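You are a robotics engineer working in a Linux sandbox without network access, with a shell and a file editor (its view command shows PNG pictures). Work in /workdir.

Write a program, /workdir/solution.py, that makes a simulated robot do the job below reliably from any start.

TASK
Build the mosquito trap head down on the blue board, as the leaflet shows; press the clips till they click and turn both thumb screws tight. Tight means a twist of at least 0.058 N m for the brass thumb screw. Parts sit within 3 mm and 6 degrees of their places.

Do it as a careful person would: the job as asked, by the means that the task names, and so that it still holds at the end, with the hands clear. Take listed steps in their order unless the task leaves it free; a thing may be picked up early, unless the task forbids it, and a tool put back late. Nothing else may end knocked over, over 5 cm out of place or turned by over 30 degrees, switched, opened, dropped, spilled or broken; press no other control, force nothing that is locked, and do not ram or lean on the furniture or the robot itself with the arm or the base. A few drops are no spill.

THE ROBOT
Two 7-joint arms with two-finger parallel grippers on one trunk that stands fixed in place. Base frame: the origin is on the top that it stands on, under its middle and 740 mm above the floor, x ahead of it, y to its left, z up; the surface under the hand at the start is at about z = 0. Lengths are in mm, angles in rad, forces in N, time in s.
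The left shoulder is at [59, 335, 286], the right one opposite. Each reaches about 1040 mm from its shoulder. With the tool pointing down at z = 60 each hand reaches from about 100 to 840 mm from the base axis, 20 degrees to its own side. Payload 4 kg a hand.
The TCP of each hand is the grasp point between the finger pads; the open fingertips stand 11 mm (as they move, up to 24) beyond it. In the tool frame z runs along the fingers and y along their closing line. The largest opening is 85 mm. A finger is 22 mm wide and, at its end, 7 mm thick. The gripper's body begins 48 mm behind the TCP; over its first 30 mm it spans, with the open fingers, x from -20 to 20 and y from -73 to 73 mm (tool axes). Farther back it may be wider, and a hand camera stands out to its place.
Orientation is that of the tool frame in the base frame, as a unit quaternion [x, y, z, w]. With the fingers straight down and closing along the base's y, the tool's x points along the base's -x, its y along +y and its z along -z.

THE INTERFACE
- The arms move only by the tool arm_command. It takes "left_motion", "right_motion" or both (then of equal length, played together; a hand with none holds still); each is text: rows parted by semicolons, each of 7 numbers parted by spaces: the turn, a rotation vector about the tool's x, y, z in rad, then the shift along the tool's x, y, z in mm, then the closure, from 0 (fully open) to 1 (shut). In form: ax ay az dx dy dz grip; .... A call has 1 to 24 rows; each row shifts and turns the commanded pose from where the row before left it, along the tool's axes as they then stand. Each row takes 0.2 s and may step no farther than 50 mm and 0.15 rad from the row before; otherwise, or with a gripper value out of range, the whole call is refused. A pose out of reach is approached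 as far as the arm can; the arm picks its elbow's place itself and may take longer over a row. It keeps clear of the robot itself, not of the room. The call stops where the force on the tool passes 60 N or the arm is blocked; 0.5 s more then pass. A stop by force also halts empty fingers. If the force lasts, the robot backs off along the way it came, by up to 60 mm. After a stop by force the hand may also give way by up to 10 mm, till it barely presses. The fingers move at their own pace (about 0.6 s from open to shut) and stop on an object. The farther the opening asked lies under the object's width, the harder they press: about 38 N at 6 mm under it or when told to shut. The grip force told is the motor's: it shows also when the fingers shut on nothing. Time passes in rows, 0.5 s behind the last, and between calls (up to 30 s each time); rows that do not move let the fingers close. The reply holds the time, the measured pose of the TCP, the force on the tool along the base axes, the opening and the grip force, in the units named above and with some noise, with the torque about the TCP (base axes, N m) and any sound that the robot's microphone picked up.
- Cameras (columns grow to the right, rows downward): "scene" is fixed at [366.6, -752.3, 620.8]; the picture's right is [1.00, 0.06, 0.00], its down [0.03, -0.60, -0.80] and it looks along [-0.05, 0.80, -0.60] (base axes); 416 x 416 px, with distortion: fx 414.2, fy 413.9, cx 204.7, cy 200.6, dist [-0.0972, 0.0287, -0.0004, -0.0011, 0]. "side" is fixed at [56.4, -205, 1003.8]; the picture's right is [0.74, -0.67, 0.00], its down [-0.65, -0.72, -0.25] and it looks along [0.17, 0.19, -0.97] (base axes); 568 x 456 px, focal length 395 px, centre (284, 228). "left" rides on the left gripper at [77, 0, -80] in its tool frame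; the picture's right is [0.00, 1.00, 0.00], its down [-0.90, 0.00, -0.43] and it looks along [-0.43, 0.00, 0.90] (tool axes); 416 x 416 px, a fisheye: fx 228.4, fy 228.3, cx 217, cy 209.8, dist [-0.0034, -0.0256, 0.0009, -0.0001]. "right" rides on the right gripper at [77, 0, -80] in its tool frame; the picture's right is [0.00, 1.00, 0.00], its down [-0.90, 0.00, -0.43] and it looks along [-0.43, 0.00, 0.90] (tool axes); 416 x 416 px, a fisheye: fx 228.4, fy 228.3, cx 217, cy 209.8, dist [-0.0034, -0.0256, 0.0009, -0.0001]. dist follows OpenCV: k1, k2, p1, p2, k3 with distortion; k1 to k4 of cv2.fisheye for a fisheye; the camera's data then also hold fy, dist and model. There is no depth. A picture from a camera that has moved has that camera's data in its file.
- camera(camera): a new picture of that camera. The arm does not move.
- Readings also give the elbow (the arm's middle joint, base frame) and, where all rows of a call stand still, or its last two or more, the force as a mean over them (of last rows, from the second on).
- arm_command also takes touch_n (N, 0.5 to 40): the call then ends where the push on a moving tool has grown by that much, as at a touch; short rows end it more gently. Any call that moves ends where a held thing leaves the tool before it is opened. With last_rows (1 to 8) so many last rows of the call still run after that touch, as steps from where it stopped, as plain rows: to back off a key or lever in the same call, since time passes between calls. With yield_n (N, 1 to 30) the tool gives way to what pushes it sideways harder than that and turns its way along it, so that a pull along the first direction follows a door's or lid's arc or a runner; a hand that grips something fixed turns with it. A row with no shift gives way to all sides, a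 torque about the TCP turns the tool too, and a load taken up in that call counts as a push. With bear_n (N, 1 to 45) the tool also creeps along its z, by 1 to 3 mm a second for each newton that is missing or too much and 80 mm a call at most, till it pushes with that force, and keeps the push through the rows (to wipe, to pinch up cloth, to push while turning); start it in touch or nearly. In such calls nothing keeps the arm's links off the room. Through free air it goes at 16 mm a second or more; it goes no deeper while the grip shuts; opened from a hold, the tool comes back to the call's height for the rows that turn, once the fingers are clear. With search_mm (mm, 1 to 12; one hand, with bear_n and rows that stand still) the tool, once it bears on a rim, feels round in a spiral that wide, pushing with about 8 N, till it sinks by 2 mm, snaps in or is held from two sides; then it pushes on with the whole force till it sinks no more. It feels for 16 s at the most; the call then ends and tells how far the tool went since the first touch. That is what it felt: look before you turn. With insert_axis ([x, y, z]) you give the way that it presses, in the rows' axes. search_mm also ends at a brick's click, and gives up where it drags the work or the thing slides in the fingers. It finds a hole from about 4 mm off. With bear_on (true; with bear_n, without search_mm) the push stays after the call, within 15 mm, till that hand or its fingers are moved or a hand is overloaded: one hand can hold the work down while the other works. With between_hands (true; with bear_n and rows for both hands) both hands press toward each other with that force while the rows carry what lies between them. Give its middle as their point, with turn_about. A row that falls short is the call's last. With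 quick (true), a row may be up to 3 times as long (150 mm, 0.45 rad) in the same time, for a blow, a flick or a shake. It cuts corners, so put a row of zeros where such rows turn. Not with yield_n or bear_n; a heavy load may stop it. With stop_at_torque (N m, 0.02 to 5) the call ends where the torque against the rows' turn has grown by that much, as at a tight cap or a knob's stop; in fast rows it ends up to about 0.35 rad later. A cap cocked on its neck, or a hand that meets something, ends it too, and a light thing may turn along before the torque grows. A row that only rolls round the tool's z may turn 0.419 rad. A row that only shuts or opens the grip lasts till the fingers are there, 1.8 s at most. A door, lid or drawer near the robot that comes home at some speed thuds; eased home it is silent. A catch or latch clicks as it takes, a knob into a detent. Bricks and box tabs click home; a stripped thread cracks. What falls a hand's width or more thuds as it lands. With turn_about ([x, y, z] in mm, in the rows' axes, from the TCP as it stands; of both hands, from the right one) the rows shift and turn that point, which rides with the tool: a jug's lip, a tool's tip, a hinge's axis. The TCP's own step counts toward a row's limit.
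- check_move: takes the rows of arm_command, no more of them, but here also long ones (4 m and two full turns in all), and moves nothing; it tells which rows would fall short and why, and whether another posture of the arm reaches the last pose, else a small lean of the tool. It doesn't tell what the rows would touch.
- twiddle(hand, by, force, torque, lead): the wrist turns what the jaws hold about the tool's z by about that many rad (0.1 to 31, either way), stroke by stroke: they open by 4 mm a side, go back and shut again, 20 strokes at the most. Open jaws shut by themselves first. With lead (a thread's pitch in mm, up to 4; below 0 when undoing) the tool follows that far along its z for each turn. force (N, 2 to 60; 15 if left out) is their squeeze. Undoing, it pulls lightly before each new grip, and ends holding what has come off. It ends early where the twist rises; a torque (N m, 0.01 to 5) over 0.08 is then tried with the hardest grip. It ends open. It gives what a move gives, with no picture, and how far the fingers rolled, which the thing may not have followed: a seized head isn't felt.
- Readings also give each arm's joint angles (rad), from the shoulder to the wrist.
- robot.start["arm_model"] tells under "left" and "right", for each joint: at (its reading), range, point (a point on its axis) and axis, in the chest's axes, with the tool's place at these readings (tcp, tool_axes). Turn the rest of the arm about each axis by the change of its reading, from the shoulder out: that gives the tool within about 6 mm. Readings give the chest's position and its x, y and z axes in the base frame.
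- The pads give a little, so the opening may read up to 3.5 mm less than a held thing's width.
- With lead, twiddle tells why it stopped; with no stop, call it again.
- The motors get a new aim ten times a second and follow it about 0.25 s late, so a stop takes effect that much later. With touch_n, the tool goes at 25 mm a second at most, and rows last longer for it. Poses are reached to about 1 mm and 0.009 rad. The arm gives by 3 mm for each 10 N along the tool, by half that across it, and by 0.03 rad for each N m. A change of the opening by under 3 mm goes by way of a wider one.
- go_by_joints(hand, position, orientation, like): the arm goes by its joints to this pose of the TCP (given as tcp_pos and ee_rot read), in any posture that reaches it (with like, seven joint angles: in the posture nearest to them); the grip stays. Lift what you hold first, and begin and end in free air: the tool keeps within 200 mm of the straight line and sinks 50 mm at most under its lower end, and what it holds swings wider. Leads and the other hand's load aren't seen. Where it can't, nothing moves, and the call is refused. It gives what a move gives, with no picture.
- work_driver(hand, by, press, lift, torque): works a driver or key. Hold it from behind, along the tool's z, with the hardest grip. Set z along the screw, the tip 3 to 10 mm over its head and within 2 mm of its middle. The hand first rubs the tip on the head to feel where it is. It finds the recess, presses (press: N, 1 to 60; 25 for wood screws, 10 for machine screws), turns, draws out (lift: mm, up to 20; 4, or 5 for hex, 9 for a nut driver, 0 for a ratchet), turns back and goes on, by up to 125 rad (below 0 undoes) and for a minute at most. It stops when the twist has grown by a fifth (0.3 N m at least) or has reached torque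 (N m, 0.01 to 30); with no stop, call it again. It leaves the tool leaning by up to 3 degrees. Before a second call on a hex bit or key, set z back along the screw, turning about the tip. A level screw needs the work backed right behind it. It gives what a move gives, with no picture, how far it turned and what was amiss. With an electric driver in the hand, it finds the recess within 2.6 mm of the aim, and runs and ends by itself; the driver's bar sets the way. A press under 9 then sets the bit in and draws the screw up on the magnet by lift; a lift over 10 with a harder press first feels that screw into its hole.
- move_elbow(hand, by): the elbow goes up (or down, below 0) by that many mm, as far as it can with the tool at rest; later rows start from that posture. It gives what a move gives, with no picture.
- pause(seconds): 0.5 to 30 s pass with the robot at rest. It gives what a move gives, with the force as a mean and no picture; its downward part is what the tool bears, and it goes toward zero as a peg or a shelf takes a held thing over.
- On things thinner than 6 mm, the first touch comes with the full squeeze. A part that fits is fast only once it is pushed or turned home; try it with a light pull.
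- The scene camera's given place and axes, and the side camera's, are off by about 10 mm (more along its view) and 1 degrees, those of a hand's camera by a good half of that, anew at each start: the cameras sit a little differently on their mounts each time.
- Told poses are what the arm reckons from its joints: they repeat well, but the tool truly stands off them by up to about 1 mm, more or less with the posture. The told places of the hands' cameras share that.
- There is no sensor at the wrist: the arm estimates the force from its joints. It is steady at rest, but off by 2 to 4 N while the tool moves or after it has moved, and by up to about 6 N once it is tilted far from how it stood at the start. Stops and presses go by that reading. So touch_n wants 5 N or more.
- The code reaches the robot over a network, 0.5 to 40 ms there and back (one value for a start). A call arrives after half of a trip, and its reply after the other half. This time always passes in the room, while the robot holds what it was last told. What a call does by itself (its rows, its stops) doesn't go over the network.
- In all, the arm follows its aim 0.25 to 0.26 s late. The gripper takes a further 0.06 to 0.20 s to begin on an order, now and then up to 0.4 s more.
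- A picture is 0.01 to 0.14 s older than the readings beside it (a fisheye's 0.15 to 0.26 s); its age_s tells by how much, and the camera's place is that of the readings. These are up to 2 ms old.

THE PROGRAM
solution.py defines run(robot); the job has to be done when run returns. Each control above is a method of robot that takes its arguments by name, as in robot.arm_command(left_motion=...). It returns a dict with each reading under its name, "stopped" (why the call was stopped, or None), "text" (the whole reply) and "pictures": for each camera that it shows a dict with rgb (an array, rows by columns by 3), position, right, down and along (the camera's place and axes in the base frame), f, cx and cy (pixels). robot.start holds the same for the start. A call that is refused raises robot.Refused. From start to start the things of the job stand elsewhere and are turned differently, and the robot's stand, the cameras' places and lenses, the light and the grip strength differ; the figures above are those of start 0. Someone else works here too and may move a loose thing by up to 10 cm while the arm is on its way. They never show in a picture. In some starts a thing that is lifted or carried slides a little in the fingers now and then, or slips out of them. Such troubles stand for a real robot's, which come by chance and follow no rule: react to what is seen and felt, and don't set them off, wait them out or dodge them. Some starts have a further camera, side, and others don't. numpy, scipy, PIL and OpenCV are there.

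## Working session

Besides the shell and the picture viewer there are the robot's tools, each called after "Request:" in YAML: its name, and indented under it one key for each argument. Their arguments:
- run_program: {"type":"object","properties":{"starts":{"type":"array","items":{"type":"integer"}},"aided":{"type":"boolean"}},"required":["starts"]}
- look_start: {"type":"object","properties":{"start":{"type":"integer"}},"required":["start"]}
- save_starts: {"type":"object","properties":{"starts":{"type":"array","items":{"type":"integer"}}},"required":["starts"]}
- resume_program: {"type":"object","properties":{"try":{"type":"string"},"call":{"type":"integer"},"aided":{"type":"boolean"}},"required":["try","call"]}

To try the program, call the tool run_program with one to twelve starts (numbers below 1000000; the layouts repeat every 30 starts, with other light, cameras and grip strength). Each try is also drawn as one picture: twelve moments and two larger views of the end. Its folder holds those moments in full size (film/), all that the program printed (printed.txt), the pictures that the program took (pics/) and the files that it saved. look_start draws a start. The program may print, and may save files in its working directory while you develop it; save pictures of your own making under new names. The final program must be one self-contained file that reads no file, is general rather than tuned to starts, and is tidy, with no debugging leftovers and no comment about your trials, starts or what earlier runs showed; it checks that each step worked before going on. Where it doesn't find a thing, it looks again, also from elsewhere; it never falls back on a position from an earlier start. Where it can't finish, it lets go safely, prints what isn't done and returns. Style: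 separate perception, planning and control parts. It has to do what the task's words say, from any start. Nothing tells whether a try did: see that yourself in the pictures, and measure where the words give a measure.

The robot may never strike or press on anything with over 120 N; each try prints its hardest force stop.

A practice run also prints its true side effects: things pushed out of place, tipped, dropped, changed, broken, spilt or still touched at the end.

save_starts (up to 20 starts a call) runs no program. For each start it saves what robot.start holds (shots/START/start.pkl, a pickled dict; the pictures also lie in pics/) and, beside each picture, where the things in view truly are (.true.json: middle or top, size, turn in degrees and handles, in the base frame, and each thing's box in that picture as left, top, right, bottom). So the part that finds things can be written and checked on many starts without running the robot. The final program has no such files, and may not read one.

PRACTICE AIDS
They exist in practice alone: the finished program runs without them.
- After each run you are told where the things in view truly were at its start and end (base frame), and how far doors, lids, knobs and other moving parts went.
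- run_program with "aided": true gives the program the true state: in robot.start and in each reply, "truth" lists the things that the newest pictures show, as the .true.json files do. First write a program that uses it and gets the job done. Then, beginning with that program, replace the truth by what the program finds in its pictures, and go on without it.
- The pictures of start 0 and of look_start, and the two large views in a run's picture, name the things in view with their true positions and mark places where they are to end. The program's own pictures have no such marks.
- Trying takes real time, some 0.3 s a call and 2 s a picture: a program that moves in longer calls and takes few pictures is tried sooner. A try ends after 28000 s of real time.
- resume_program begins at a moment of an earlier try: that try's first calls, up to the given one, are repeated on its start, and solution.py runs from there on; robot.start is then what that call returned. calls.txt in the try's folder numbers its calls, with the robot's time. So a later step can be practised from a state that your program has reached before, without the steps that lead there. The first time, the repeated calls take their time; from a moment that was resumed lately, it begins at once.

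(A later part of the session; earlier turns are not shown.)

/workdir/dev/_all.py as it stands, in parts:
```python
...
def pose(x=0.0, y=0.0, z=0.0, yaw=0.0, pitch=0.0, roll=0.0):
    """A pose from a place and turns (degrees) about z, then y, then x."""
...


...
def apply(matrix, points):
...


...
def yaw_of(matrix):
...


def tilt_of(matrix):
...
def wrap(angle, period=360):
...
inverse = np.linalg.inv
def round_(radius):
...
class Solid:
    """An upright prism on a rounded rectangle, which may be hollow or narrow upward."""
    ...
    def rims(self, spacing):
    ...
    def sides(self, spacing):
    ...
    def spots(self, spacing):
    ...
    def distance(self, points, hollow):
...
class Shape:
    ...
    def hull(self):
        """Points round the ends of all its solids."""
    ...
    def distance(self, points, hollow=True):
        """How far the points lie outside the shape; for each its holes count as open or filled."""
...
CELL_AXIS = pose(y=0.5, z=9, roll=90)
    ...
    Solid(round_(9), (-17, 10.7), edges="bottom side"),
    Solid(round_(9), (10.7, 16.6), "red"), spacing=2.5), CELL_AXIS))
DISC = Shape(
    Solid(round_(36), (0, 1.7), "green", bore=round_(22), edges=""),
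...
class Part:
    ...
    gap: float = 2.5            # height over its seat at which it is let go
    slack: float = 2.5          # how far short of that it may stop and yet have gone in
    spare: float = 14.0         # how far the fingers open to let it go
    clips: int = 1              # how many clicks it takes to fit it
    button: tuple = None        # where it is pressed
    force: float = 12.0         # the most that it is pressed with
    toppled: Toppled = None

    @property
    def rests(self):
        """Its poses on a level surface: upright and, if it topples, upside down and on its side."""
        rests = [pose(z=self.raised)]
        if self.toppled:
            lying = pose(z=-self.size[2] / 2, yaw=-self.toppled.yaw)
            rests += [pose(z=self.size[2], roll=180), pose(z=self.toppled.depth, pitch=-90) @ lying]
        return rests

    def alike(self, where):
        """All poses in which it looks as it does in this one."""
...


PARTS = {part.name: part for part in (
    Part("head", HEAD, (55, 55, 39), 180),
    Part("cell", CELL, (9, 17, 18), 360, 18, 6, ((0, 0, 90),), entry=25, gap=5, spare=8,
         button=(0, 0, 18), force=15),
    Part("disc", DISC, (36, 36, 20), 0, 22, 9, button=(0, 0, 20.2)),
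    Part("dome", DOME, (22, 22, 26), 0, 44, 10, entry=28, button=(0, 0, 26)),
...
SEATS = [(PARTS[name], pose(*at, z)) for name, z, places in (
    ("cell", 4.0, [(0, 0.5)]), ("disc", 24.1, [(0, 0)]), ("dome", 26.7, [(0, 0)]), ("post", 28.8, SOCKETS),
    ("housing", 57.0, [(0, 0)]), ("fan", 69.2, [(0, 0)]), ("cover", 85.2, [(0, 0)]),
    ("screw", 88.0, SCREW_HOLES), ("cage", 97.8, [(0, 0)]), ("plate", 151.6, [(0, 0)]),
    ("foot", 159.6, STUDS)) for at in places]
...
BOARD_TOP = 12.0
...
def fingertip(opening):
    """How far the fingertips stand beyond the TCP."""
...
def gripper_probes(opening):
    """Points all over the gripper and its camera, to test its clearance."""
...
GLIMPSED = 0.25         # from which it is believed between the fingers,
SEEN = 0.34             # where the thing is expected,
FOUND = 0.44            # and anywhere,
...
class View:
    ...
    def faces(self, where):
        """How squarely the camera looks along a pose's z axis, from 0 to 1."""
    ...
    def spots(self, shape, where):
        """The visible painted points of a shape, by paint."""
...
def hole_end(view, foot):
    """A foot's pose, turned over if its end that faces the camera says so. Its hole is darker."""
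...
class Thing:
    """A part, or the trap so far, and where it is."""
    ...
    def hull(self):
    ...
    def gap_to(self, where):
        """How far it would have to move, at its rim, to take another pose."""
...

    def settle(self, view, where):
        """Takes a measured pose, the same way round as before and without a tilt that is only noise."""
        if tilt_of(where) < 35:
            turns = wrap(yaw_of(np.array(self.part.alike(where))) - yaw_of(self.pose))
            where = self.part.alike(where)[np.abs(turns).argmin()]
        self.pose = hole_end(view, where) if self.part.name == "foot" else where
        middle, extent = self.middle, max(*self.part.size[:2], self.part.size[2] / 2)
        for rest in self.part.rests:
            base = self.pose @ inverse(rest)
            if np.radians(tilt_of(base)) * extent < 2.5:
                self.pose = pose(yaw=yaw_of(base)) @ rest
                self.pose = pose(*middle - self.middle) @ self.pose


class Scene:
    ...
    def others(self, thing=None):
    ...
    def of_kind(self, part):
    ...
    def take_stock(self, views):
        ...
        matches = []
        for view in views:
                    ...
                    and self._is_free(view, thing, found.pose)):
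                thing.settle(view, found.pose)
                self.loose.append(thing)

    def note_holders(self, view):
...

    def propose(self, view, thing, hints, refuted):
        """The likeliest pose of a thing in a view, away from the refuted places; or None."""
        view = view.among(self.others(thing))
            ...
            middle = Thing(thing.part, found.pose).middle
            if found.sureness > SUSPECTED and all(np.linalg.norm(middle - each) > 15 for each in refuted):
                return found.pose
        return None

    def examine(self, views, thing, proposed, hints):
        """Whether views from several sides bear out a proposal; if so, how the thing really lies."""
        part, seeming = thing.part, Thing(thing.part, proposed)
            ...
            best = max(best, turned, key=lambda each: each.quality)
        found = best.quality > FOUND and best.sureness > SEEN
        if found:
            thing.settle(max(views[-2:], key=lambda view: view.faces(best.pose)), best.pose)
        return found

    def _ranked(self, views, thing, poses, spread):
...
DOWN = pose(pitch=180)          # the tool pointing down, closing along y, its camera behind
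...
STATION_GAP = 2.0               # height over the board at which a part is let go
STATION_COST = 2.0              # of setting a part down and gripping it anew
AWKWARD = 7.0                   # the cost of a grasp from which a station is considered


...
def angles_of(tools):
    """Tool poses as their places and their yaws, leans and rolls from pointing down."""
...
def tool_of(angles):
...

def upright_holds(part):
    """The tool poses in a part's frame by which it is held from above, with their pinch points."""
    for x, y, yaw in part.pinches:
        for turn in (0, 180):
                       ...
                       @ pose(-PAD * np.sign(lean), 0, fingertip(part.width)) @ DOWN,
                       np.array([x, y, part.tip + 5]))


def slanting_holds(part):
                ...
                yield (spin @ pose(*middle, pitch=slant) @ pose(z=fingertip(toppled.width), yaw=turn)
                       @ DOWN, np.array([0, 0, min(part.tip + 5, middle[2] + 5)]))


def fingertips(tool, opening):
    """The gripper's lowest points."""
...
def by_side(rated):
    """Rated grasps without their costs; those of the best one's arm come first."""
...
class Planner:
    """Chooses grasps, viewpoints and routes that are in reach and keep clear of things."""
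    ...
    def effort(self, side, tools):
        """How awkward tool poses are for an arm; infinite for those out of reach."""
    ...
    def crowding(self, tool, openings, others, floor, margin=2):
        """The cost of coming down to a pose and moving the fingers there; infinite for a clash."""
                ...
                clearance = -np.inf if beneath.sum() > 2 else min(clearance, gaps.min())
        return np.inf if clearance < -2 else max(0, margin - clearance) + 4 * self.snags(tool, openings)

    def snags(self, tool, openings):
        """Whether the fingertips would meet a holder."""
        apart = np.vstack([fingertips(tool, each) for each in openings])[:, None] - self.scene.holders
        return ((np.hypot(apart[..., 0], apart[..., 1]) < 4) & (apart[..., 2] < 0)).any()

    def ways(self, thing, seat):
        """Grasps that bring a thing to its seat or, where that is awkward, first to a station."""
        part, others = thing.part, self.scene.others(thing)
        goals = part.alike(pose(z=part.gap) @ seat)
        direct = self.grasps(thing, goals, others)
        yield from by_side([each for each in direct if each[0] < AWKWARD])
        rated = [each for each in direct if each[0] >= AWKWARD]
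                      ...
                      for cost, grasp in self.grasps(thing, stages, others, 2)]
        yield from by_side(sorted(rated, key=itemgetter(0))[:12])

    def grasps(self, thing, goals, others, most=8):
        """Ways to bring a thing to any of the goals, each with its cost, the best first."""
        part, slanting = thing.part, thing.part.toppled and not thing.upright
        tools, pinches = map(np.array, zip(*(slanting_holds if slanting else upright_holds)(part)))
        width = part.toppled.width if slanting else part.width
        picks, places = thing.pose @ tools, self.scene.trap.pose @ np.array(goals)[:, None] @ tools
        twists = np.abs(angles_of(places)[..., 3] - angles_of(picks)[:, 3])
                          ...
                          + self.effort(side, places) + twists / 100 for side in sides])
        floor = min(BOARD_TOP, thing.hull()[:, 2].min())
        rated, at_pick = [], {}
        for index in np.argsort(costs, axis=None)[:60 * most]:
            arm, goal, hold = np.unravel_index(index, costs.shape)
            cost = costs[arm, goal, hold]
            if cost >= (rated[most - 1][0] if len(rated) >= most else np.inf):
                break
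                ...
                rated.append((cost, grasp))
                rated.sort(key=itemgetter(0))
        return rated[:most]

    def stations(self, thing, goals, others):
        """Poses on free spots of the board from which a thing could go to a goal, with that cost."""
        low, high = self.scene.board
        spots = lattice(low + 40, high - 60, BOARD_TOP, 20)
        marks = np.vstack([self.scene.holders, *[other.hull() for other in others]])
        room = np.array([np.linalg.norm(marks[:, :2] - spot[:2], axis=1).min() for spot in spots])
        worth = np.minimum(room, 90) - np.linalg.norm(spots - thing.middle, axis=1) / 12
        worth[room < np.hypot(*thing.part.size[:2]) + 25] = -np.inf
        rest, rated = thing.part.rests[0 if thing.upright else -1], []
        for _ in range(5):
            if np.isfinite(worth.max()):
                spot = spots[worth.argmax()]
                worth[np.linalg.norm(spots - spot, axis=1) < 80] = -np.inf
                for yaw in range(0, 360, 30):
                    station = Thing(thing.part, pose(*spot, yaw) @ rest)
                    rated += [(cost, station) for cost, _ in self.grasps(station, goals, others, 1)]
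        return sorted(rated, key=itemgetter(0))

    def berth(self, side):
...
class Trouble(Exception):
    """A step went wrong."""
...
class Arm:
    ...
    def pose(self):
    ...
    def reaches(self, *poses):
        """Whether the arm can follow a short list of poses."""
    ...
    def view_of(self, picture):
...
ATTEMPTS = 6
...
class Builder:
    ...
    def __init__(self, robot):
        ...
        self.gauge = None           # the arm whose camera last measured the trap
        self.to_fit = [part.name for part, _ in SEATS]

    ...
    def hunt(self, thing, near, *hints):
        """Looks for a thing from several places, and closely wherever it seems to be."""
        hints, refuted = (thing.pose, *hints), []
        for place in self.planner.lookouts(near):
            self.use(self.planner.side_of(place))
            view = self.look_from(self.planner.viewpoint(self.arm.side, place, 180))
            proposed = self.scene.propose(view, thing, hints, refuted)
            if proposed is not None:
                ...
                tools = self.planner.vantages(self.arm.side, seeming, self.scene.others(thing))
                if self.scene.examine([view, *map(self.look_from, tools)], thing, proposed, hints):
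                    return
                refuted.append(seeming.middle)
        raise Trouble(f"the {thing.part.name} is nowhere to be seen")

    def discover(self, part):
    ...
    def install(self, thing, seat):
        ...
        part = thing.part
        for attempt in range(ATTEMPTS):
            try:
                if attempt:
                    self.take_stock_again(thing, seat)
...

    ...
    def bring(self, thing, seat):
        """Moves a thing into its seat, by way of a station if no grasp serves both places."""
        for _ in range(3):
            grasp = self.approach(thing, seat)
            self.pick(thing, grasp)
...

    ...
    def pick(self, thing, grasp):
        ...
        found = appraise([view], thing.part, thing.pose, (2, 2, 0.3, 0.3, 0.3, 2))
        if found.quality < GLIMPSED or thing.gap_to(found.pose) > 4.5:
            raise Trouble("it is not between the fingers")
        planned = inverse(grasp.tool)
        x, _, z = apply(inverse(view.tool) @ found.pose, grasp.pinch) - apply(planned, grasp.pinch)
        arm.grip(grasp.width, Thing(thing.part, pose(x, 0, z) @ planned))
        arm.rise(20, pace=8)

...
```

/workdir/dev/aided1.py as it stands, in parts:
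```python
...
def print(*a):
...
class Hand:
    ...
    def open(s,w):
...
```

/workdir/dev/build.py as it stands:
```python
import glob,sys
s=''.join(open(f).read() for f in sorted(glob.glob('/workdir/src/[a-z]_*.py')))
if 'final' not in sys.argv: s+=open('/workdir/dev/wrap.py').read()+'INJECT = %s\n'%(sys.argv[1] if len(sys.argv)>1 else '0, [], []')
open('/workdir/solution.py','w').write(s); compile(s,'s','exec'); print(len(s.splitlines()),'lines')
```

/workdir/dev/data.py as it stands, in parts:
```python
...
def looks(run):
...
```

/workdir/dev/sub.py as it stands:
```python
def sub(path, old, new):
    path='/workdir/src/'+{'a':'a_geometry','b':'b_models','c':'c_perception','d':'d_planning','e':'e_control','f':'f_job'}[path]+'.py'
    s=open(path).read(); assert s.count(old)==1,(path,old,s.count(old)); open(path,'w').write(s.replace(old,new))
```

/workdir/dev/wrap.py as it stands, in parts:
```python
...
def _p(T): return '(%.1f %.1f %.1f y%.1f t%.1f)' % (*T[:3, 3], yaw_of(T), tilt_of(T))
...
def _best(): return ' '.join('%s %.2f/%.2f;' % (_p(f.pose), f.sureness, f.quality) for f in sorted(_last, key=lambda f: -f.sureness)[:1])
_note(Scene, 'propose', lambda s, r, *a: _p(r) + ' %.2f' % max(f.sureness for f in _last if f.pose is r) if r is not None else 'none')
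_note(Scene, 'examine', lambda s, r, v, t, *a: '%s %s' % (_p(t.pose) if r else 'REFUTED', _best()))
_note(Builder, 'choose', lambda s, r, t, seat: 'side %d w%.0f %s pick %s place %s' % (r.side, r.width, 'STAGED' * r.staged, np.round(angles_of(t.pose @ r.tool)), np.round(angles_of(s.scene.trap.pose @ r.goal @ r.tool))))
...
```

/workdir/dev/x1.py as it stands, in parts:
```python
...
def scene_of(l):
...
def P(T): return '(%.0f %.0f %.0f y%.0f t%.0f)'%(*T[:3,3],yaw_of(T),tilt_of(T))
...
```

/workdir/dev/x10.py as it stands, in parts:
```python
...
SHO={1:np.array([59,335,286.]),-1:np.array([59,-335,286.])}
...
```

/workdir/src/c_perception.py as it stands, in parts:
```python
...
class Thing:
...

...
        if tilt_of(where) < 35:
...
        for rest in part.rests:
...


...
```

```bash
cd /workdir/dev; cat > e10.py <<'E'
from sub import sub
sub('b','''    Solid(round_(9), (10.7, 16.6), "red"), spacing=2.5), CELL_AXIS))''','''    Solid(round_(9), (10.7, 16.6), "red"),
    Solid(round_(3.6), (16.6, 17.6), edges="top"), spacing=2.5), CELL_AXIS))''')
# settle -> steadied
sub('c','''    def settle(self, view, where):
        """Takes a measured pose, the same way round as before and without a tilt that is only noise."""
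        if tilt_of(where) < 35:
            turns = wrap(yaw_of(np.array(self.part.alike(where))) - yaw_of(self.pose))
            where = self.part.alike(where)[np.abs(turns).argmin()]
        self.pose = hole_end(view, where) if self.part.name == "foot" else where
        middle, extent = self.middle, max(*self.part.size[:2], self.part.size[2] / 2)
        for rest in self.part.rests:
            base = self.pose @ inverse(rest)
            if np.radians(tilt_of(base)) * extent < 2.5:
                self.pose = pose(yaw=yaw_of(base)) @ rest
                self.pose = pose(*middle - self.middle) @ self.pose
''','''    def steadied(self, view, where):
        """A measured pose, the same way round as its present one and without mere noise in its tilt."""
        part = self.part
        if tilt_of(where) < 35:
            where = min(part.alike(where), key=lambda each: abs(wrap(yaw_of(each) - yaw_of(self.pose))))
        if part.name == "foot":
            where = hole_end(view, where)
        for rest in part.rests:
            base = where @ inverse(rest)
            if np.radians(tilt_of(base)) * max(*part.size[:2], part.size[2] / 2) < 2.5:
                level = pose(yaw=yaw_of(base)) @ rest
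                return pose(*Thing(part, where).middle - Thing(part, level).middle) @ level
        return where
''')
sub('c','''                thing.settle(view, found.pose)
                self.loose.append(thing)''','''                self.loose.append(Thing(part, thing.steadied(view, found.pose)))''')
sub('c','''            thing.settle(view, found.pose)
        return found.quality > SEEN''','''            thing.pose = thing.steadied(view, found.pose)
        return found.quality > SEEN''')
sub('c','''"""Whether views from several sides bear out a proposal; if so, how the thing really lies."""''','''"""The best fit of a thing near a proposed pose, in views from several sides."""''')
sub('c','''        found = best.quality > FOUND and best.sureness > SEEN
        if found:
            thing.settle(max(views[-2:], key=lambda view: view.faces(best.pose)), best.pose)
        return found
''','''        squarest = max(views[-2:], key=lambda view: view.faces(best.pose))
        return replace(best, pose=thing.steadied(squarest, best.pose))
''')
sub('f','''        hints, refuted = (thing.pose, *hints), []
''','''        hints, doubted, matches = (thing.pose, *hints), [], []
''')
sub('f','''propose(view, thing, hints, refuted)''','''propose(view, thing, hints, doubted)''')
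sub('f','''                if self.scene.examine([view, *map(self.look_from, tools)], thing, proposed, hints):
                    return
                refuted.append(seeming.middle)
        raise Trouble(f"the {thing.part.name} is nowhere to be seen")
''','''                found = self.scene.examine([view, *map(self.look_from, tools)], thing, proposed, hints)
                if found.quality > SEEN:
                    matches.append(found)
                if found.quality > FOUND and found.sureness > SEEN:
                    break
                doubted.append(seeming.middle)
        if not matches:
            raise Trouble(f"the {thing.part.name} is nowhere to be seen")
        thing.pose = max(matches, key=lambda found: found.sureness).pose
''')
sub('c','''hints, refuted):
        """The likeliest pose of a thing in a view, away from the refuted places; or None."""''','''hints, doubted):
        """The likeliest pose of a thing in a view, away from the doubted places; or None."""''')
sub('c','for each in refuted','for each in doubted')

# holds carry their width; plain holds free a cornered thing
sub('d','''def upright_holds(part):
    """The tool poses in a part's frame by which it is held from above, with their pinch points."""
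''','''def upright_holds(part):
    """Holds from above. A hold is the tool's pose and the pinch in the part's frame, and the width."""
''')
sub('d','''                       np.array([x, y, part.tip + 5]))''','''                       (x, y, part.tip + 5), part.width)''')
sub('d','''                       @ DOWN, np.array([0, 0, min(part.tip + 5, middle[2] + 5)]))
''','''                       @ DOWN, (0, 0, min(part.tip, middle[2]) + 5), toppled.width)


def plain_holds(thing):
    """Holds of a small thing square to it as it lies, also with the pads shifted off a neighbour."""
    part, lying = thing.part, abs(thing.pose[2, 2]) < 0.7
    heading = yaw_of(thing.pose @ pose(pitch=90 * lying))
    for yaw in range(0, 360, 90 if lying or part.period else 15):
        frame = inverse(thing.pose) @ pose(*thing.base, heading + yaw)
        width = np.ptp(apply(inverse(frame), part.shape.rims[:, :3])[:, 1])
        for shift in (0, 7, -7) if width < 55 else ():
            yield frame @ pose(shift, 0, 2.5 + fingertip(width)) @ DOWN, (0, 0, part.size[2] / 2), width
''')
sub('c','''    @property
    def upright(self):''','''    @property
    def base(self):
        """The point under its middle, as low as it reaches."""
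        return np.array([*self.middle[:2], self.hull()[:, 2].min()])

    @property
    def upright(self):''')
sub('d','''        return np.inf if clearance < -2 else max(0, margin - clearance) + 4 * self.snags(tool, openings)

    def snags(self, tool, openings):
        """Whether the fingertips would meet a holder."""
        apart = np.vstack([fingertips(tool, each) for each in openings])[:, None] - self.scene.holders
        return ((np.hypot(apart[..., 0], apart[..., 1]) < 4) & (apart[..., 2] < 0)).any()
''','''        return np.inf if clearance < -2 else max(0, margin - clearance) + self.snags(tool, openings)

    def snags(self, tool, openings):
        """The cost of fingertips that would meet a holder; 0 if none would."""
        apart = np.vstack([fingertips(tool, each) for each in openings])[:, None] - self.scene.holders
        met = ((np.hypot(apart[..., 0], apart[..., 1]) < 4) & (apart[..., 2] < 0)).any(1)
        return 3 * met.any() + 15 * met.mean()
''')
sub('d','''        goals = part.alike(pose(z=part.gap) @ seat)
        direct = self.grasps(thing, goals, others)
''','''        if any(np.linalg.norm(blocked[:2, 3] - thing.middle[:2]) < 45 for blocked in self.shunned):
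            yield from self.freeing(thing, others)
        goals = part.alike(pose(z=part.gap) @ seat)
        direct = self.grasps(thing, goals, others)
''')
sub('d','''        yield from by_side(sorted(rated, key=itemgetter(0))[:12])

    def grasps(self, thing, goals, others, most=8):
        """Ways to bring a thing to any of the goals, each with its cost, the best first."""
        part, slanting = thing.part, thing.part.toppled and not thing.upright
        tools, pinches = map(np.array, zip(*(slanting_holds if slanting else upright_holds)(part)))
        width = part.toppled.width if slanting else part.width
''','''        rated.sort(key=itemgetter(0))
        yield from by_side([each for each in rated[:12] if each[0] < DOUBTFUL])
        yield from self.freeing(thing, others)
        yield from by_side([each for each in rated[:12] if each[0] >= DOUBTFUL])

    def freeing(self, thing, others):
        """Grasps that only lift a small thing out of a corner and set it down on a free spot."""
        holds, rated = list(plain_holds(thing)), []
        if holds and not (thing.upright and thing.part.raised):
            for spot in self.free_spots(thing, others)[:2]:
                goal = pose(z=STATION_GAP) @ pose(*spot - thing.base) @ thing.pose
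                rated += self.grasps(thing, [inverse(self.scene.trap.pose) @ goal], others, 3, holds)
        return [replace(grasp, staged=True) for grasp in by_side(sorted(rated, key=itemgetter(0)))]

    def grasps(self, thing, goals, others, most=8, holds=None):
        """Ways to bring a thing to any of the goals, each with its cost, the best first."""
        part = thing.part
        holds = holds or (slanting_holds if part.toppled and not thing.upright else upright_holds)(part)
        tools, pinches, widths = map(np.array, zip(*holds))
''')
sub('d','''        floor = min(BOARD_TOP, thing.hull()[:, 2].min())
''','''        floor = min(BOARD_TOP, thing.base[2])
''')
sub('d','''            cost = costs[arm, goal, hold]
''','''            cost, width = costs[arm, goal, hold], widths[hold]
''')
sub('d','''    def stations(self, thing, goals, others):
        """Poses on free spots of the board from which a thing could go to a goal, with that cost."""
''','''    def free_spots(self, thing, others):
        """A few places on the board with room for a thing, the roomiest and nearest first."""
''')
sub('d','''        rest, rated = thing.part.rests[0 if thing.upright else -1], []
        for _ in range(5):
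            if np.isfinite(worth.max()):
                spot = spots[worth.argmax()]
                worth[np.linalg.norm(spots - spot, axis=1) < 80] = -np.inf
                for yaw in range(0, 360, 30):
                    station = Thing(thing.part, pose(*spot, yaw) @ rest)
                    rated += [(cost, station) for cost, _ in self.grasps(station, goals, others, 1)]
        return sorted(rated, key=itemgetter(0))
''','''        chosen = []
        while len(chosen) < 5 and np.isfinite(worth.max()):
            chosen.append(spots[worth.argmax()])
            worth[np.linalg.norm(spots - chosen[-1], axis=1) < 80] = -np.inf
        return chosen

    def stations(self, thing, goals, others):
        """Poses on free spots from which a thing could go to a goal, each with that cost."""
        rest, rated = thing.part.rests[0 if thing.upright else -1], []
        for spot, yaw in product(self.free_spots(thing, others), range(0, 360, 30)):
            station = Thing(thing.part, pose(*spot, yaw) @ rest)
            rated += [(cost, station) for cost, _ in self.grasps(station, goals, others, 1)]
        return sorted(rated, key=itemgetter(0))
''')
sub('d','''AWKWARD = 7.0                   # the cost of a grasp from which a station is considered
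''','''AWKWARD = 7.0                   # the cost of a grasp from which a station is considered,
DOUBTFUL = 11.0                 # and from which the part is rather moved to a free spot first
''')
sub('f','''        for _ in range(3):
            grasp = self.approach''','''        for _ in range(4):
            grasp = self.approach''')
sub('f','''        if found.quality < GLIMPSED or thing.gap_to(found.pose) > 4.5:
            raise Trouble("it is not between the fingers")
        planned = inverse(grasp.tool)
        x, _, z = apply(inverse(view.tool) @ found.pose, grasp.pinch) - apply(planned, grasp.pinch)
''','''        seen = found.quality > GLIMPSED and thing.gap_to(found.pose) < 4.5
        if not seen and not self.attempt:       # later it has just been found anew, and may be hidden
            raise Trouble("it is not between the fingers")
        planned, measured = inverse(grasp.tool), inverse(view.tool) @ (found.pose if seen else thing.pose)
        x, _, z = apply(measured, grasp.pinch) - apply(planned, grasp.pinch)
''')
sub('f','''        for attempt in range(ATTEMPTS):
            try:
                if attempt:''','''        for self.attempt in range(ATTEMPTS):
            try:
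                if self.attempt:''')
sub('f','''        self.to_fit = [''','''        self.attempt = 0            # how many times the present part has had a mishap
        self.to_fit = [''')
E
python e10.py; python - <<'E'
s=open('/workdir/dev/wrap.py').read()
s=s.replace("""'%s %s' % (_p(t.pose) if r else 'REFUTED', _best()))""","""'%s %.2f/%.2f' % (_p(r.pose) if r.quality > FOUND and r.sureness > SEEN else 'REFUTED' + _p(r.pose), r.sureness, r.quality))""")
open('/workdir/dev/wrap.py','w').write(s)
E
cat > x11.py <<'E'
from x10 import *
def scene_h(run,call):
    LL=[l for l in looks(run) if l['call']<=call]; sc=scene_of(LL[-1])
    for l in LL:
        if l['tag'] in('hunt','approach','look_at_trap') or (l['tag']=='survey' and l['call'] in [x['call'] for x in (LL[3],LL[7])]): sc.note_holders(view_of(l,np.array(l['mount'])))
    return sc
def show_plan(sc,t,sh=(),n=3):
    pl=Planner(SHO,sc); pl.shunned=list(sh); t0=time.time(); seat=SEATS[len(sc.fitted)][1]
    for r in islice(pl.ways(t,seat),n): print('   side %d w %.1f open %.0f %s pick %s place %s snag %.1f'%(r.side,r.width,r.opening,'STAGED'*r.staged,angles_of(t.pose@r.tool).round(),angles_of(sc.trap.pose@r.goal@r.tool).round(),pl.snags(t.pose@r.tool,(r.opening,r.width))))
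    print('   %.1fs'%(time.time()-t0))
if __name__=='__main__':
  for run,call,name,at in (('032_start1',301,'screw',(452,-41)),('032_start3',451,'foot',(264,-293)),('032_start5',300,'screw',(395,-100))):
    sc=scene_h(run,call); t=min(sc.of_kind(PARTS[name]),key=lambda t:np.linalg.norm(t.middle[:2]-at)); print(run,P(t.pose),t.middle)
    show_plan(sc,t); print('  shunned'); show_plan(sc,t,[tool_of([*at,45,-85,0,0])])
E
python x11.py; python x10.py
```

```text
032_start1 (452 -24 20 y95 t90) [453.53 -40.81  19.61]
   side -1 w 34.0 open 50 STAGED pick [447. -41.  39.   5.  -0.   0.] place [377.  57.  40.   5.  -0.   0.] snag 3.8
   side -1 w 34.0 open 50 STAGED pick [447. -41.  39.   5.  -0.   0.] place [437. 117.  40.   5.  -0.   0.] snag 3.8
   side -1 w 34.0 open 50 STAGED pick [454. -41.  39.   5.  -0.   0.] place [384.  58.  40.   5.  -0.   0.] snag 5.2
   7.2s
  shunned
   side -1 w 34.0 open 50 STAGED pick [447. -41.  39.   5.  -0.   0.] place [377.  57.  40.   5.  -0.   0.] snag 3.8
   side -1 w 34.0 open 50 STAGED pick [447. -41.  39.   5.  -0.   0.] place [437. 117.  40.   5.  -0.   0.] snag 3.8
   side -1 w 34.0 open 50 STAGED pick [454. -41.  39.   5.  -0.   0.] place [384.  58.  40.   5.  -0.   0.] snag 5.2
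   0.4s
032_start3 (264 -293 12 y-0 t0) [ 264.21 -292.88   18.18]
   side -1 w 16.0 open 32  pick [ 264. -286.   41.  -90.  -30.    0.] place [263. -32. 204. -90. -30.   0.] snag 0.0
   side -1 w 16.0 open 32  pick [ 264. -286.   41.  -90.  -30.    0.] place [262. -33. 204. -75. -30.   0.] snag 0.0
   side -1 w 16.0 open 32  pick [ 264. -286.   41.  -90.  -30.    0.] place [260. -33. 204. -60. -30.   0.] snag 0.0
   2.5s
  shunned
   side 1 w 15.7 open 32 STAGED pick [ 262. -300.   39.   75.   -0.    0.] place [ 394. -241.   41.   75.   -0.    0.] snag 0.0
   side 1 w 15.7 open 32 STAGED pick [ 264. -300.   39.   90.   -0.    0.] place [ 396. -241.   41.   90.   -0.    0.] snag 0.0
   side 1 w 15.7 open 32 STAGED pick [ 261. -299.   39.   60.   -0.    0.] place [ 392. -240.   41.   60.   -0.    0.] snag 3.6
   0.3s
032_start5 (404 -85 19 y60 t90) [395.13 -99.57  18.66]
   side -1 w 14.0 open 30 STAGED pick [401. -90.  32.  60.  60.   0.] place [ 382.  148.   35. -150.   60.    0.] snag 0.0
   side -1 w 14.0 open 30 STAGED pick [401. -90.  32.  60.  60.   0.] place [ 382.  228.   35. -150.   60.    0.] snag 0.0
   7.3s
  shunned
   side -1 w 14.0 open 30 STAGED pick [401. -90.  32.  60.  60.   0.] place [ 382.  148.   35. -150.   60.    0.] snag 0.0
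   side -1 w 14.0 open 30 STAGED pick [401. -90.  32.  60.  60.   0.] place [ 382.  228.   35. -150.   60.    0.] snag 0.0
   7.6s
([], '7.3s')
(['side -1 open 30 STAGED pick [379. -31.  39.  15.  45.  -0.] place [278.  78.  38.  -0. -45.   0.]'], '7.3s')
(223 -142 12 y-0 t0) (['side 1 open 32  pick [ 221. -142.   41.   15.  -10.    0.] place [ 260. -117.  204.   15.  -10.    0.]'], '1.4s')
cell ['side 1 open 34  pick [251. 151.  44.  90. -10.   0.] place [302. -80.  52.  90. -10.   0.]'] 0.1s
disc ['side 1 open 38  pick [332. 169.  44.   0.  -0.   0.] place [301. -79.  72.  -0.  -0.   0.]'] 0.1s
dome ['side 1 open 60  pick [473.  40.  43.   0.  -0.   0.] place [301. -79.  73.  -0.  -0.   0.]'] 0.1s
post ['side 1 open 30  pick [270. 232.  61.  -0.  10.   0.] place [ 304. -125.   92.   -0.   10.    0.]'] 0.1s
post ['side 1 open 30  pick [271. 277.  61.   0.  15.   0.] place [305. -33.  92.   0.  15.   0.]'] 0.1s
housing ['side 1 open 18  pick [447. 266.  61.  -0.  -0.   0.] place [302. -25. 120.  -0.  -0.   0.]'] 0.1s
fan ['side 1 open 66  pick [362. 312.  37.  -0.  -0.   0.] place [302. -79. 109.   0.  -0.   0.]'] 0.1s
cover ['side -1 open 46  pick [ 280. -238.   81.    0.   10.    0.] place [301. -79. 167.   0.  10.   0.]'] 0.2s
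screw ['side -1 open 30  pick [472. -69.  62.   0.  -0.   0.] place [ 258. -120.  151.    0.   -0.    0.]'] 0.1s
screw ['side -1 open 30  pick [472. -20.  62.  -0.  -0.   0.] place [339. -38. 151.  -0.  -0.   0.]'] 0.1s
cage ['side -1 open 18  pick [ 432. -124.   80.    0.   -0.    0.] place [300. -26. 181.  -0.  -0.   0.]'] 0.2s
plate ['side -1 open 52  pick [ 433. -321.   45.    0.   -0.    0.] place [298. -79. 200.  -1.  -0.   0.]'] 0.1s
foot ['side -1 open 32  pick [ 241. -333.   42.    0.   20.    0.] place [ 265. -116.  204.   -0.   20.    0.]'] 0.1s
foot ['side -1 open 32  pick [ 274. -369.   41.    0.   15.    0.] place [265. -42. 204.  -0.  15.   0.]'] 0.1s
foot ['side -1 open 32  pick [ 307. -334.   41.    0.   10.    0.] place [ 337. -116.  204.   -0.   10.    0.]'] 0.1s
foot ['side -1 open 32  pick [ 339. -369.   40.    0.   -0.    0.] place [335. -43. 202.  -0.  -0.   0.]'] 0.1s
```

```bash
cd /workdir/dev; cat > x12.py <<'E'
from x11 import *
sc=scene_h('032_start5',300); t=min(sc.of_kind(PARTS['screw']),key=lambda t:t.middle[0]); pl=Planner(SHO,sc); oth=sc.others(t)
for tool,pinch,w in plain_holds(t):
    T=t.pose@tool; pr=gripper_probes(w+16); out=[]
    for o in oth:
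        g=o.part.shape.distance(apply(inverse(o.pose)@T,pr),False)
        if g.min()<0: out.append((o.part.name,round(g.min(),1),pr[g.argmin()].round().tolist()))
    print(angles_of(T).round(),round(w,1),[pl.effort(s,T).round(1) for s in (1,-1)],pl.crowding(T,(w+16,w),oth,12),out)
E
python x12.py; grep -m3 "would fall short" ../runs/032_start5/log.txt | cut -c1-420
```

```text
[ 395. -100.   39.   60.   -0.    0.] 13.6 [np.float64(0.6), np.float64(2.0)] inf [('head', np.float64(-6.0), [-20.0, 72.0, -48.0])]
[399. -94.  39.  60.  -0.   0.] 13.6 [np.float64(0.6), np.float64(2.0)] inf [('head', np.float64(-6.0), [-20.0, 72.0, -48.0])]
[ 392. -106.   39.   60.   -0.    0.] 13.6 [np.float64(0.6), np.float64(2.0)] inf [('cage', np.float64(-3.3), [7.0, -29.0, 11.0]), ('head', np.float64(-6.0), [-20.0, 72.0, -48.0])]
[ 395. -100.   38.  150.   -0.    0.] 34.0 [np.float64(1.3), np.float64(inf)] inf [('cage', np.float64(-6.2), [11.0, 32.0, 15.0])]
[389. -96.  38. 150.  -0.   0.] 34.0 [np.float64(1.3), np.float64(inf)] inf [('head', np.float64(-2.1), [-20.0, 48.0, -48.0])]
[ 401. -103.   38.  150.   -0.    0.] 34.0 [np.float64(1.4), np.float64(inf)] inf [('cage', np.float64(-12.7), [11.0, 32.0, 9.0])]
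[ 395. -100.   39. -120.   -0.    0.] 13.6 [np.float64(inf), np.float64(1.0)] inf [('head', np.float64(-6.0), [-20.0, -48.0, -48.0])]
[ 392. -106.   39. -120.   -0.    0.] 13.6 [np.float64(inf), np.float64(1.0)] inf [('cage', np.float64(-3.3), [-7.0, 29.0, 11.0]), ('head', np.float64(-6.0), [-20.0, -48.0, -48.0])]
[ 399.  -94.   39. -120.   -0.    0.] 13.6 [np.float64(inf), np.float64(1.0)] inf [('head', np.float64(-6.0), [-20.0, -48.0, -48.0])]
[ 395. -100.   38.  -30.   -0.    0.] 34.0 [np.float64(0.3), np.float64(0.3)] inf [('cage', np.float64(-6.2), [-11.0, -32.0, 15.0]), ('head', np.float64(-1.8), [100.0, -22.0, -95.0])]
[ 401. -103.   38.  -30.   -0.    0.] 34.0 [np.float64(0.4), np.float64(0.3)] inf [('cage', np.float64(-12.7), [-11.0, -32.0, 9.0]), ('head', np.float64(-1.8), [100.0, -22.0, -95.0])]
[389. -96.  38. -30.  -0.   0.] 34.0 [np.float64(0.3), np.float64(0.3)] inf [('head', np.float64(-2.1), [20.0, -48.0, -48.0])]
#291 376.6 r choose check_move (300.3 -78.4 221.4 | -0 -0 0) e [ 0. 0.2 -0.2] F [ 1. -0.2 -0.2] w 70.6 el -316 j 0.195 0.274 ['right hand would fall short: row 2, 3, 4, 5, 8, 9 (row 2: joint 6, 7 at its end (1 is at the shoulder); short by 11.0 mm and 0.087 rad; another posture of the arm reaches the last pose)']
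#292 376.6 r choose check_move (300.3 -78.4 221.4 | -0 -0 0) e [ 0. 0.2 -0.2] F [ 1. -0.2 -0.2] w 70.6 el -316 j 0.195 0.274 ['right hand would fall short: row 2, 3, 4, 5, 8, 9 (row 2: joint 6, 7 at its end (1 is at the shoulder); short by 11.0 mm and 0.087 rad; another posture of the arm reaches the last pose)']
#313 422.1 r choose check_move (300.5 -78.7 221.8 | -0 -0 0) e [ 0.1 -0.1 -0.1] F [ 1.6 -3. 2.5] w 70.6 el -310 j 0.255 0.258 ['right hand would fall short: row 2, 3, 4, 5, 8, 9 (row 2: joint 6, 7 at its end (1 is at the shoulder); short by 11.0 mm and 0.087 rad; another posture of the arm reaches the last pose)']
```

```bash
cd /workdir/dev; python build.py "2, [3,4,8,9,12,13,14,15], [0.15,0.25,0.35]"
```

```text
1909 lines
```

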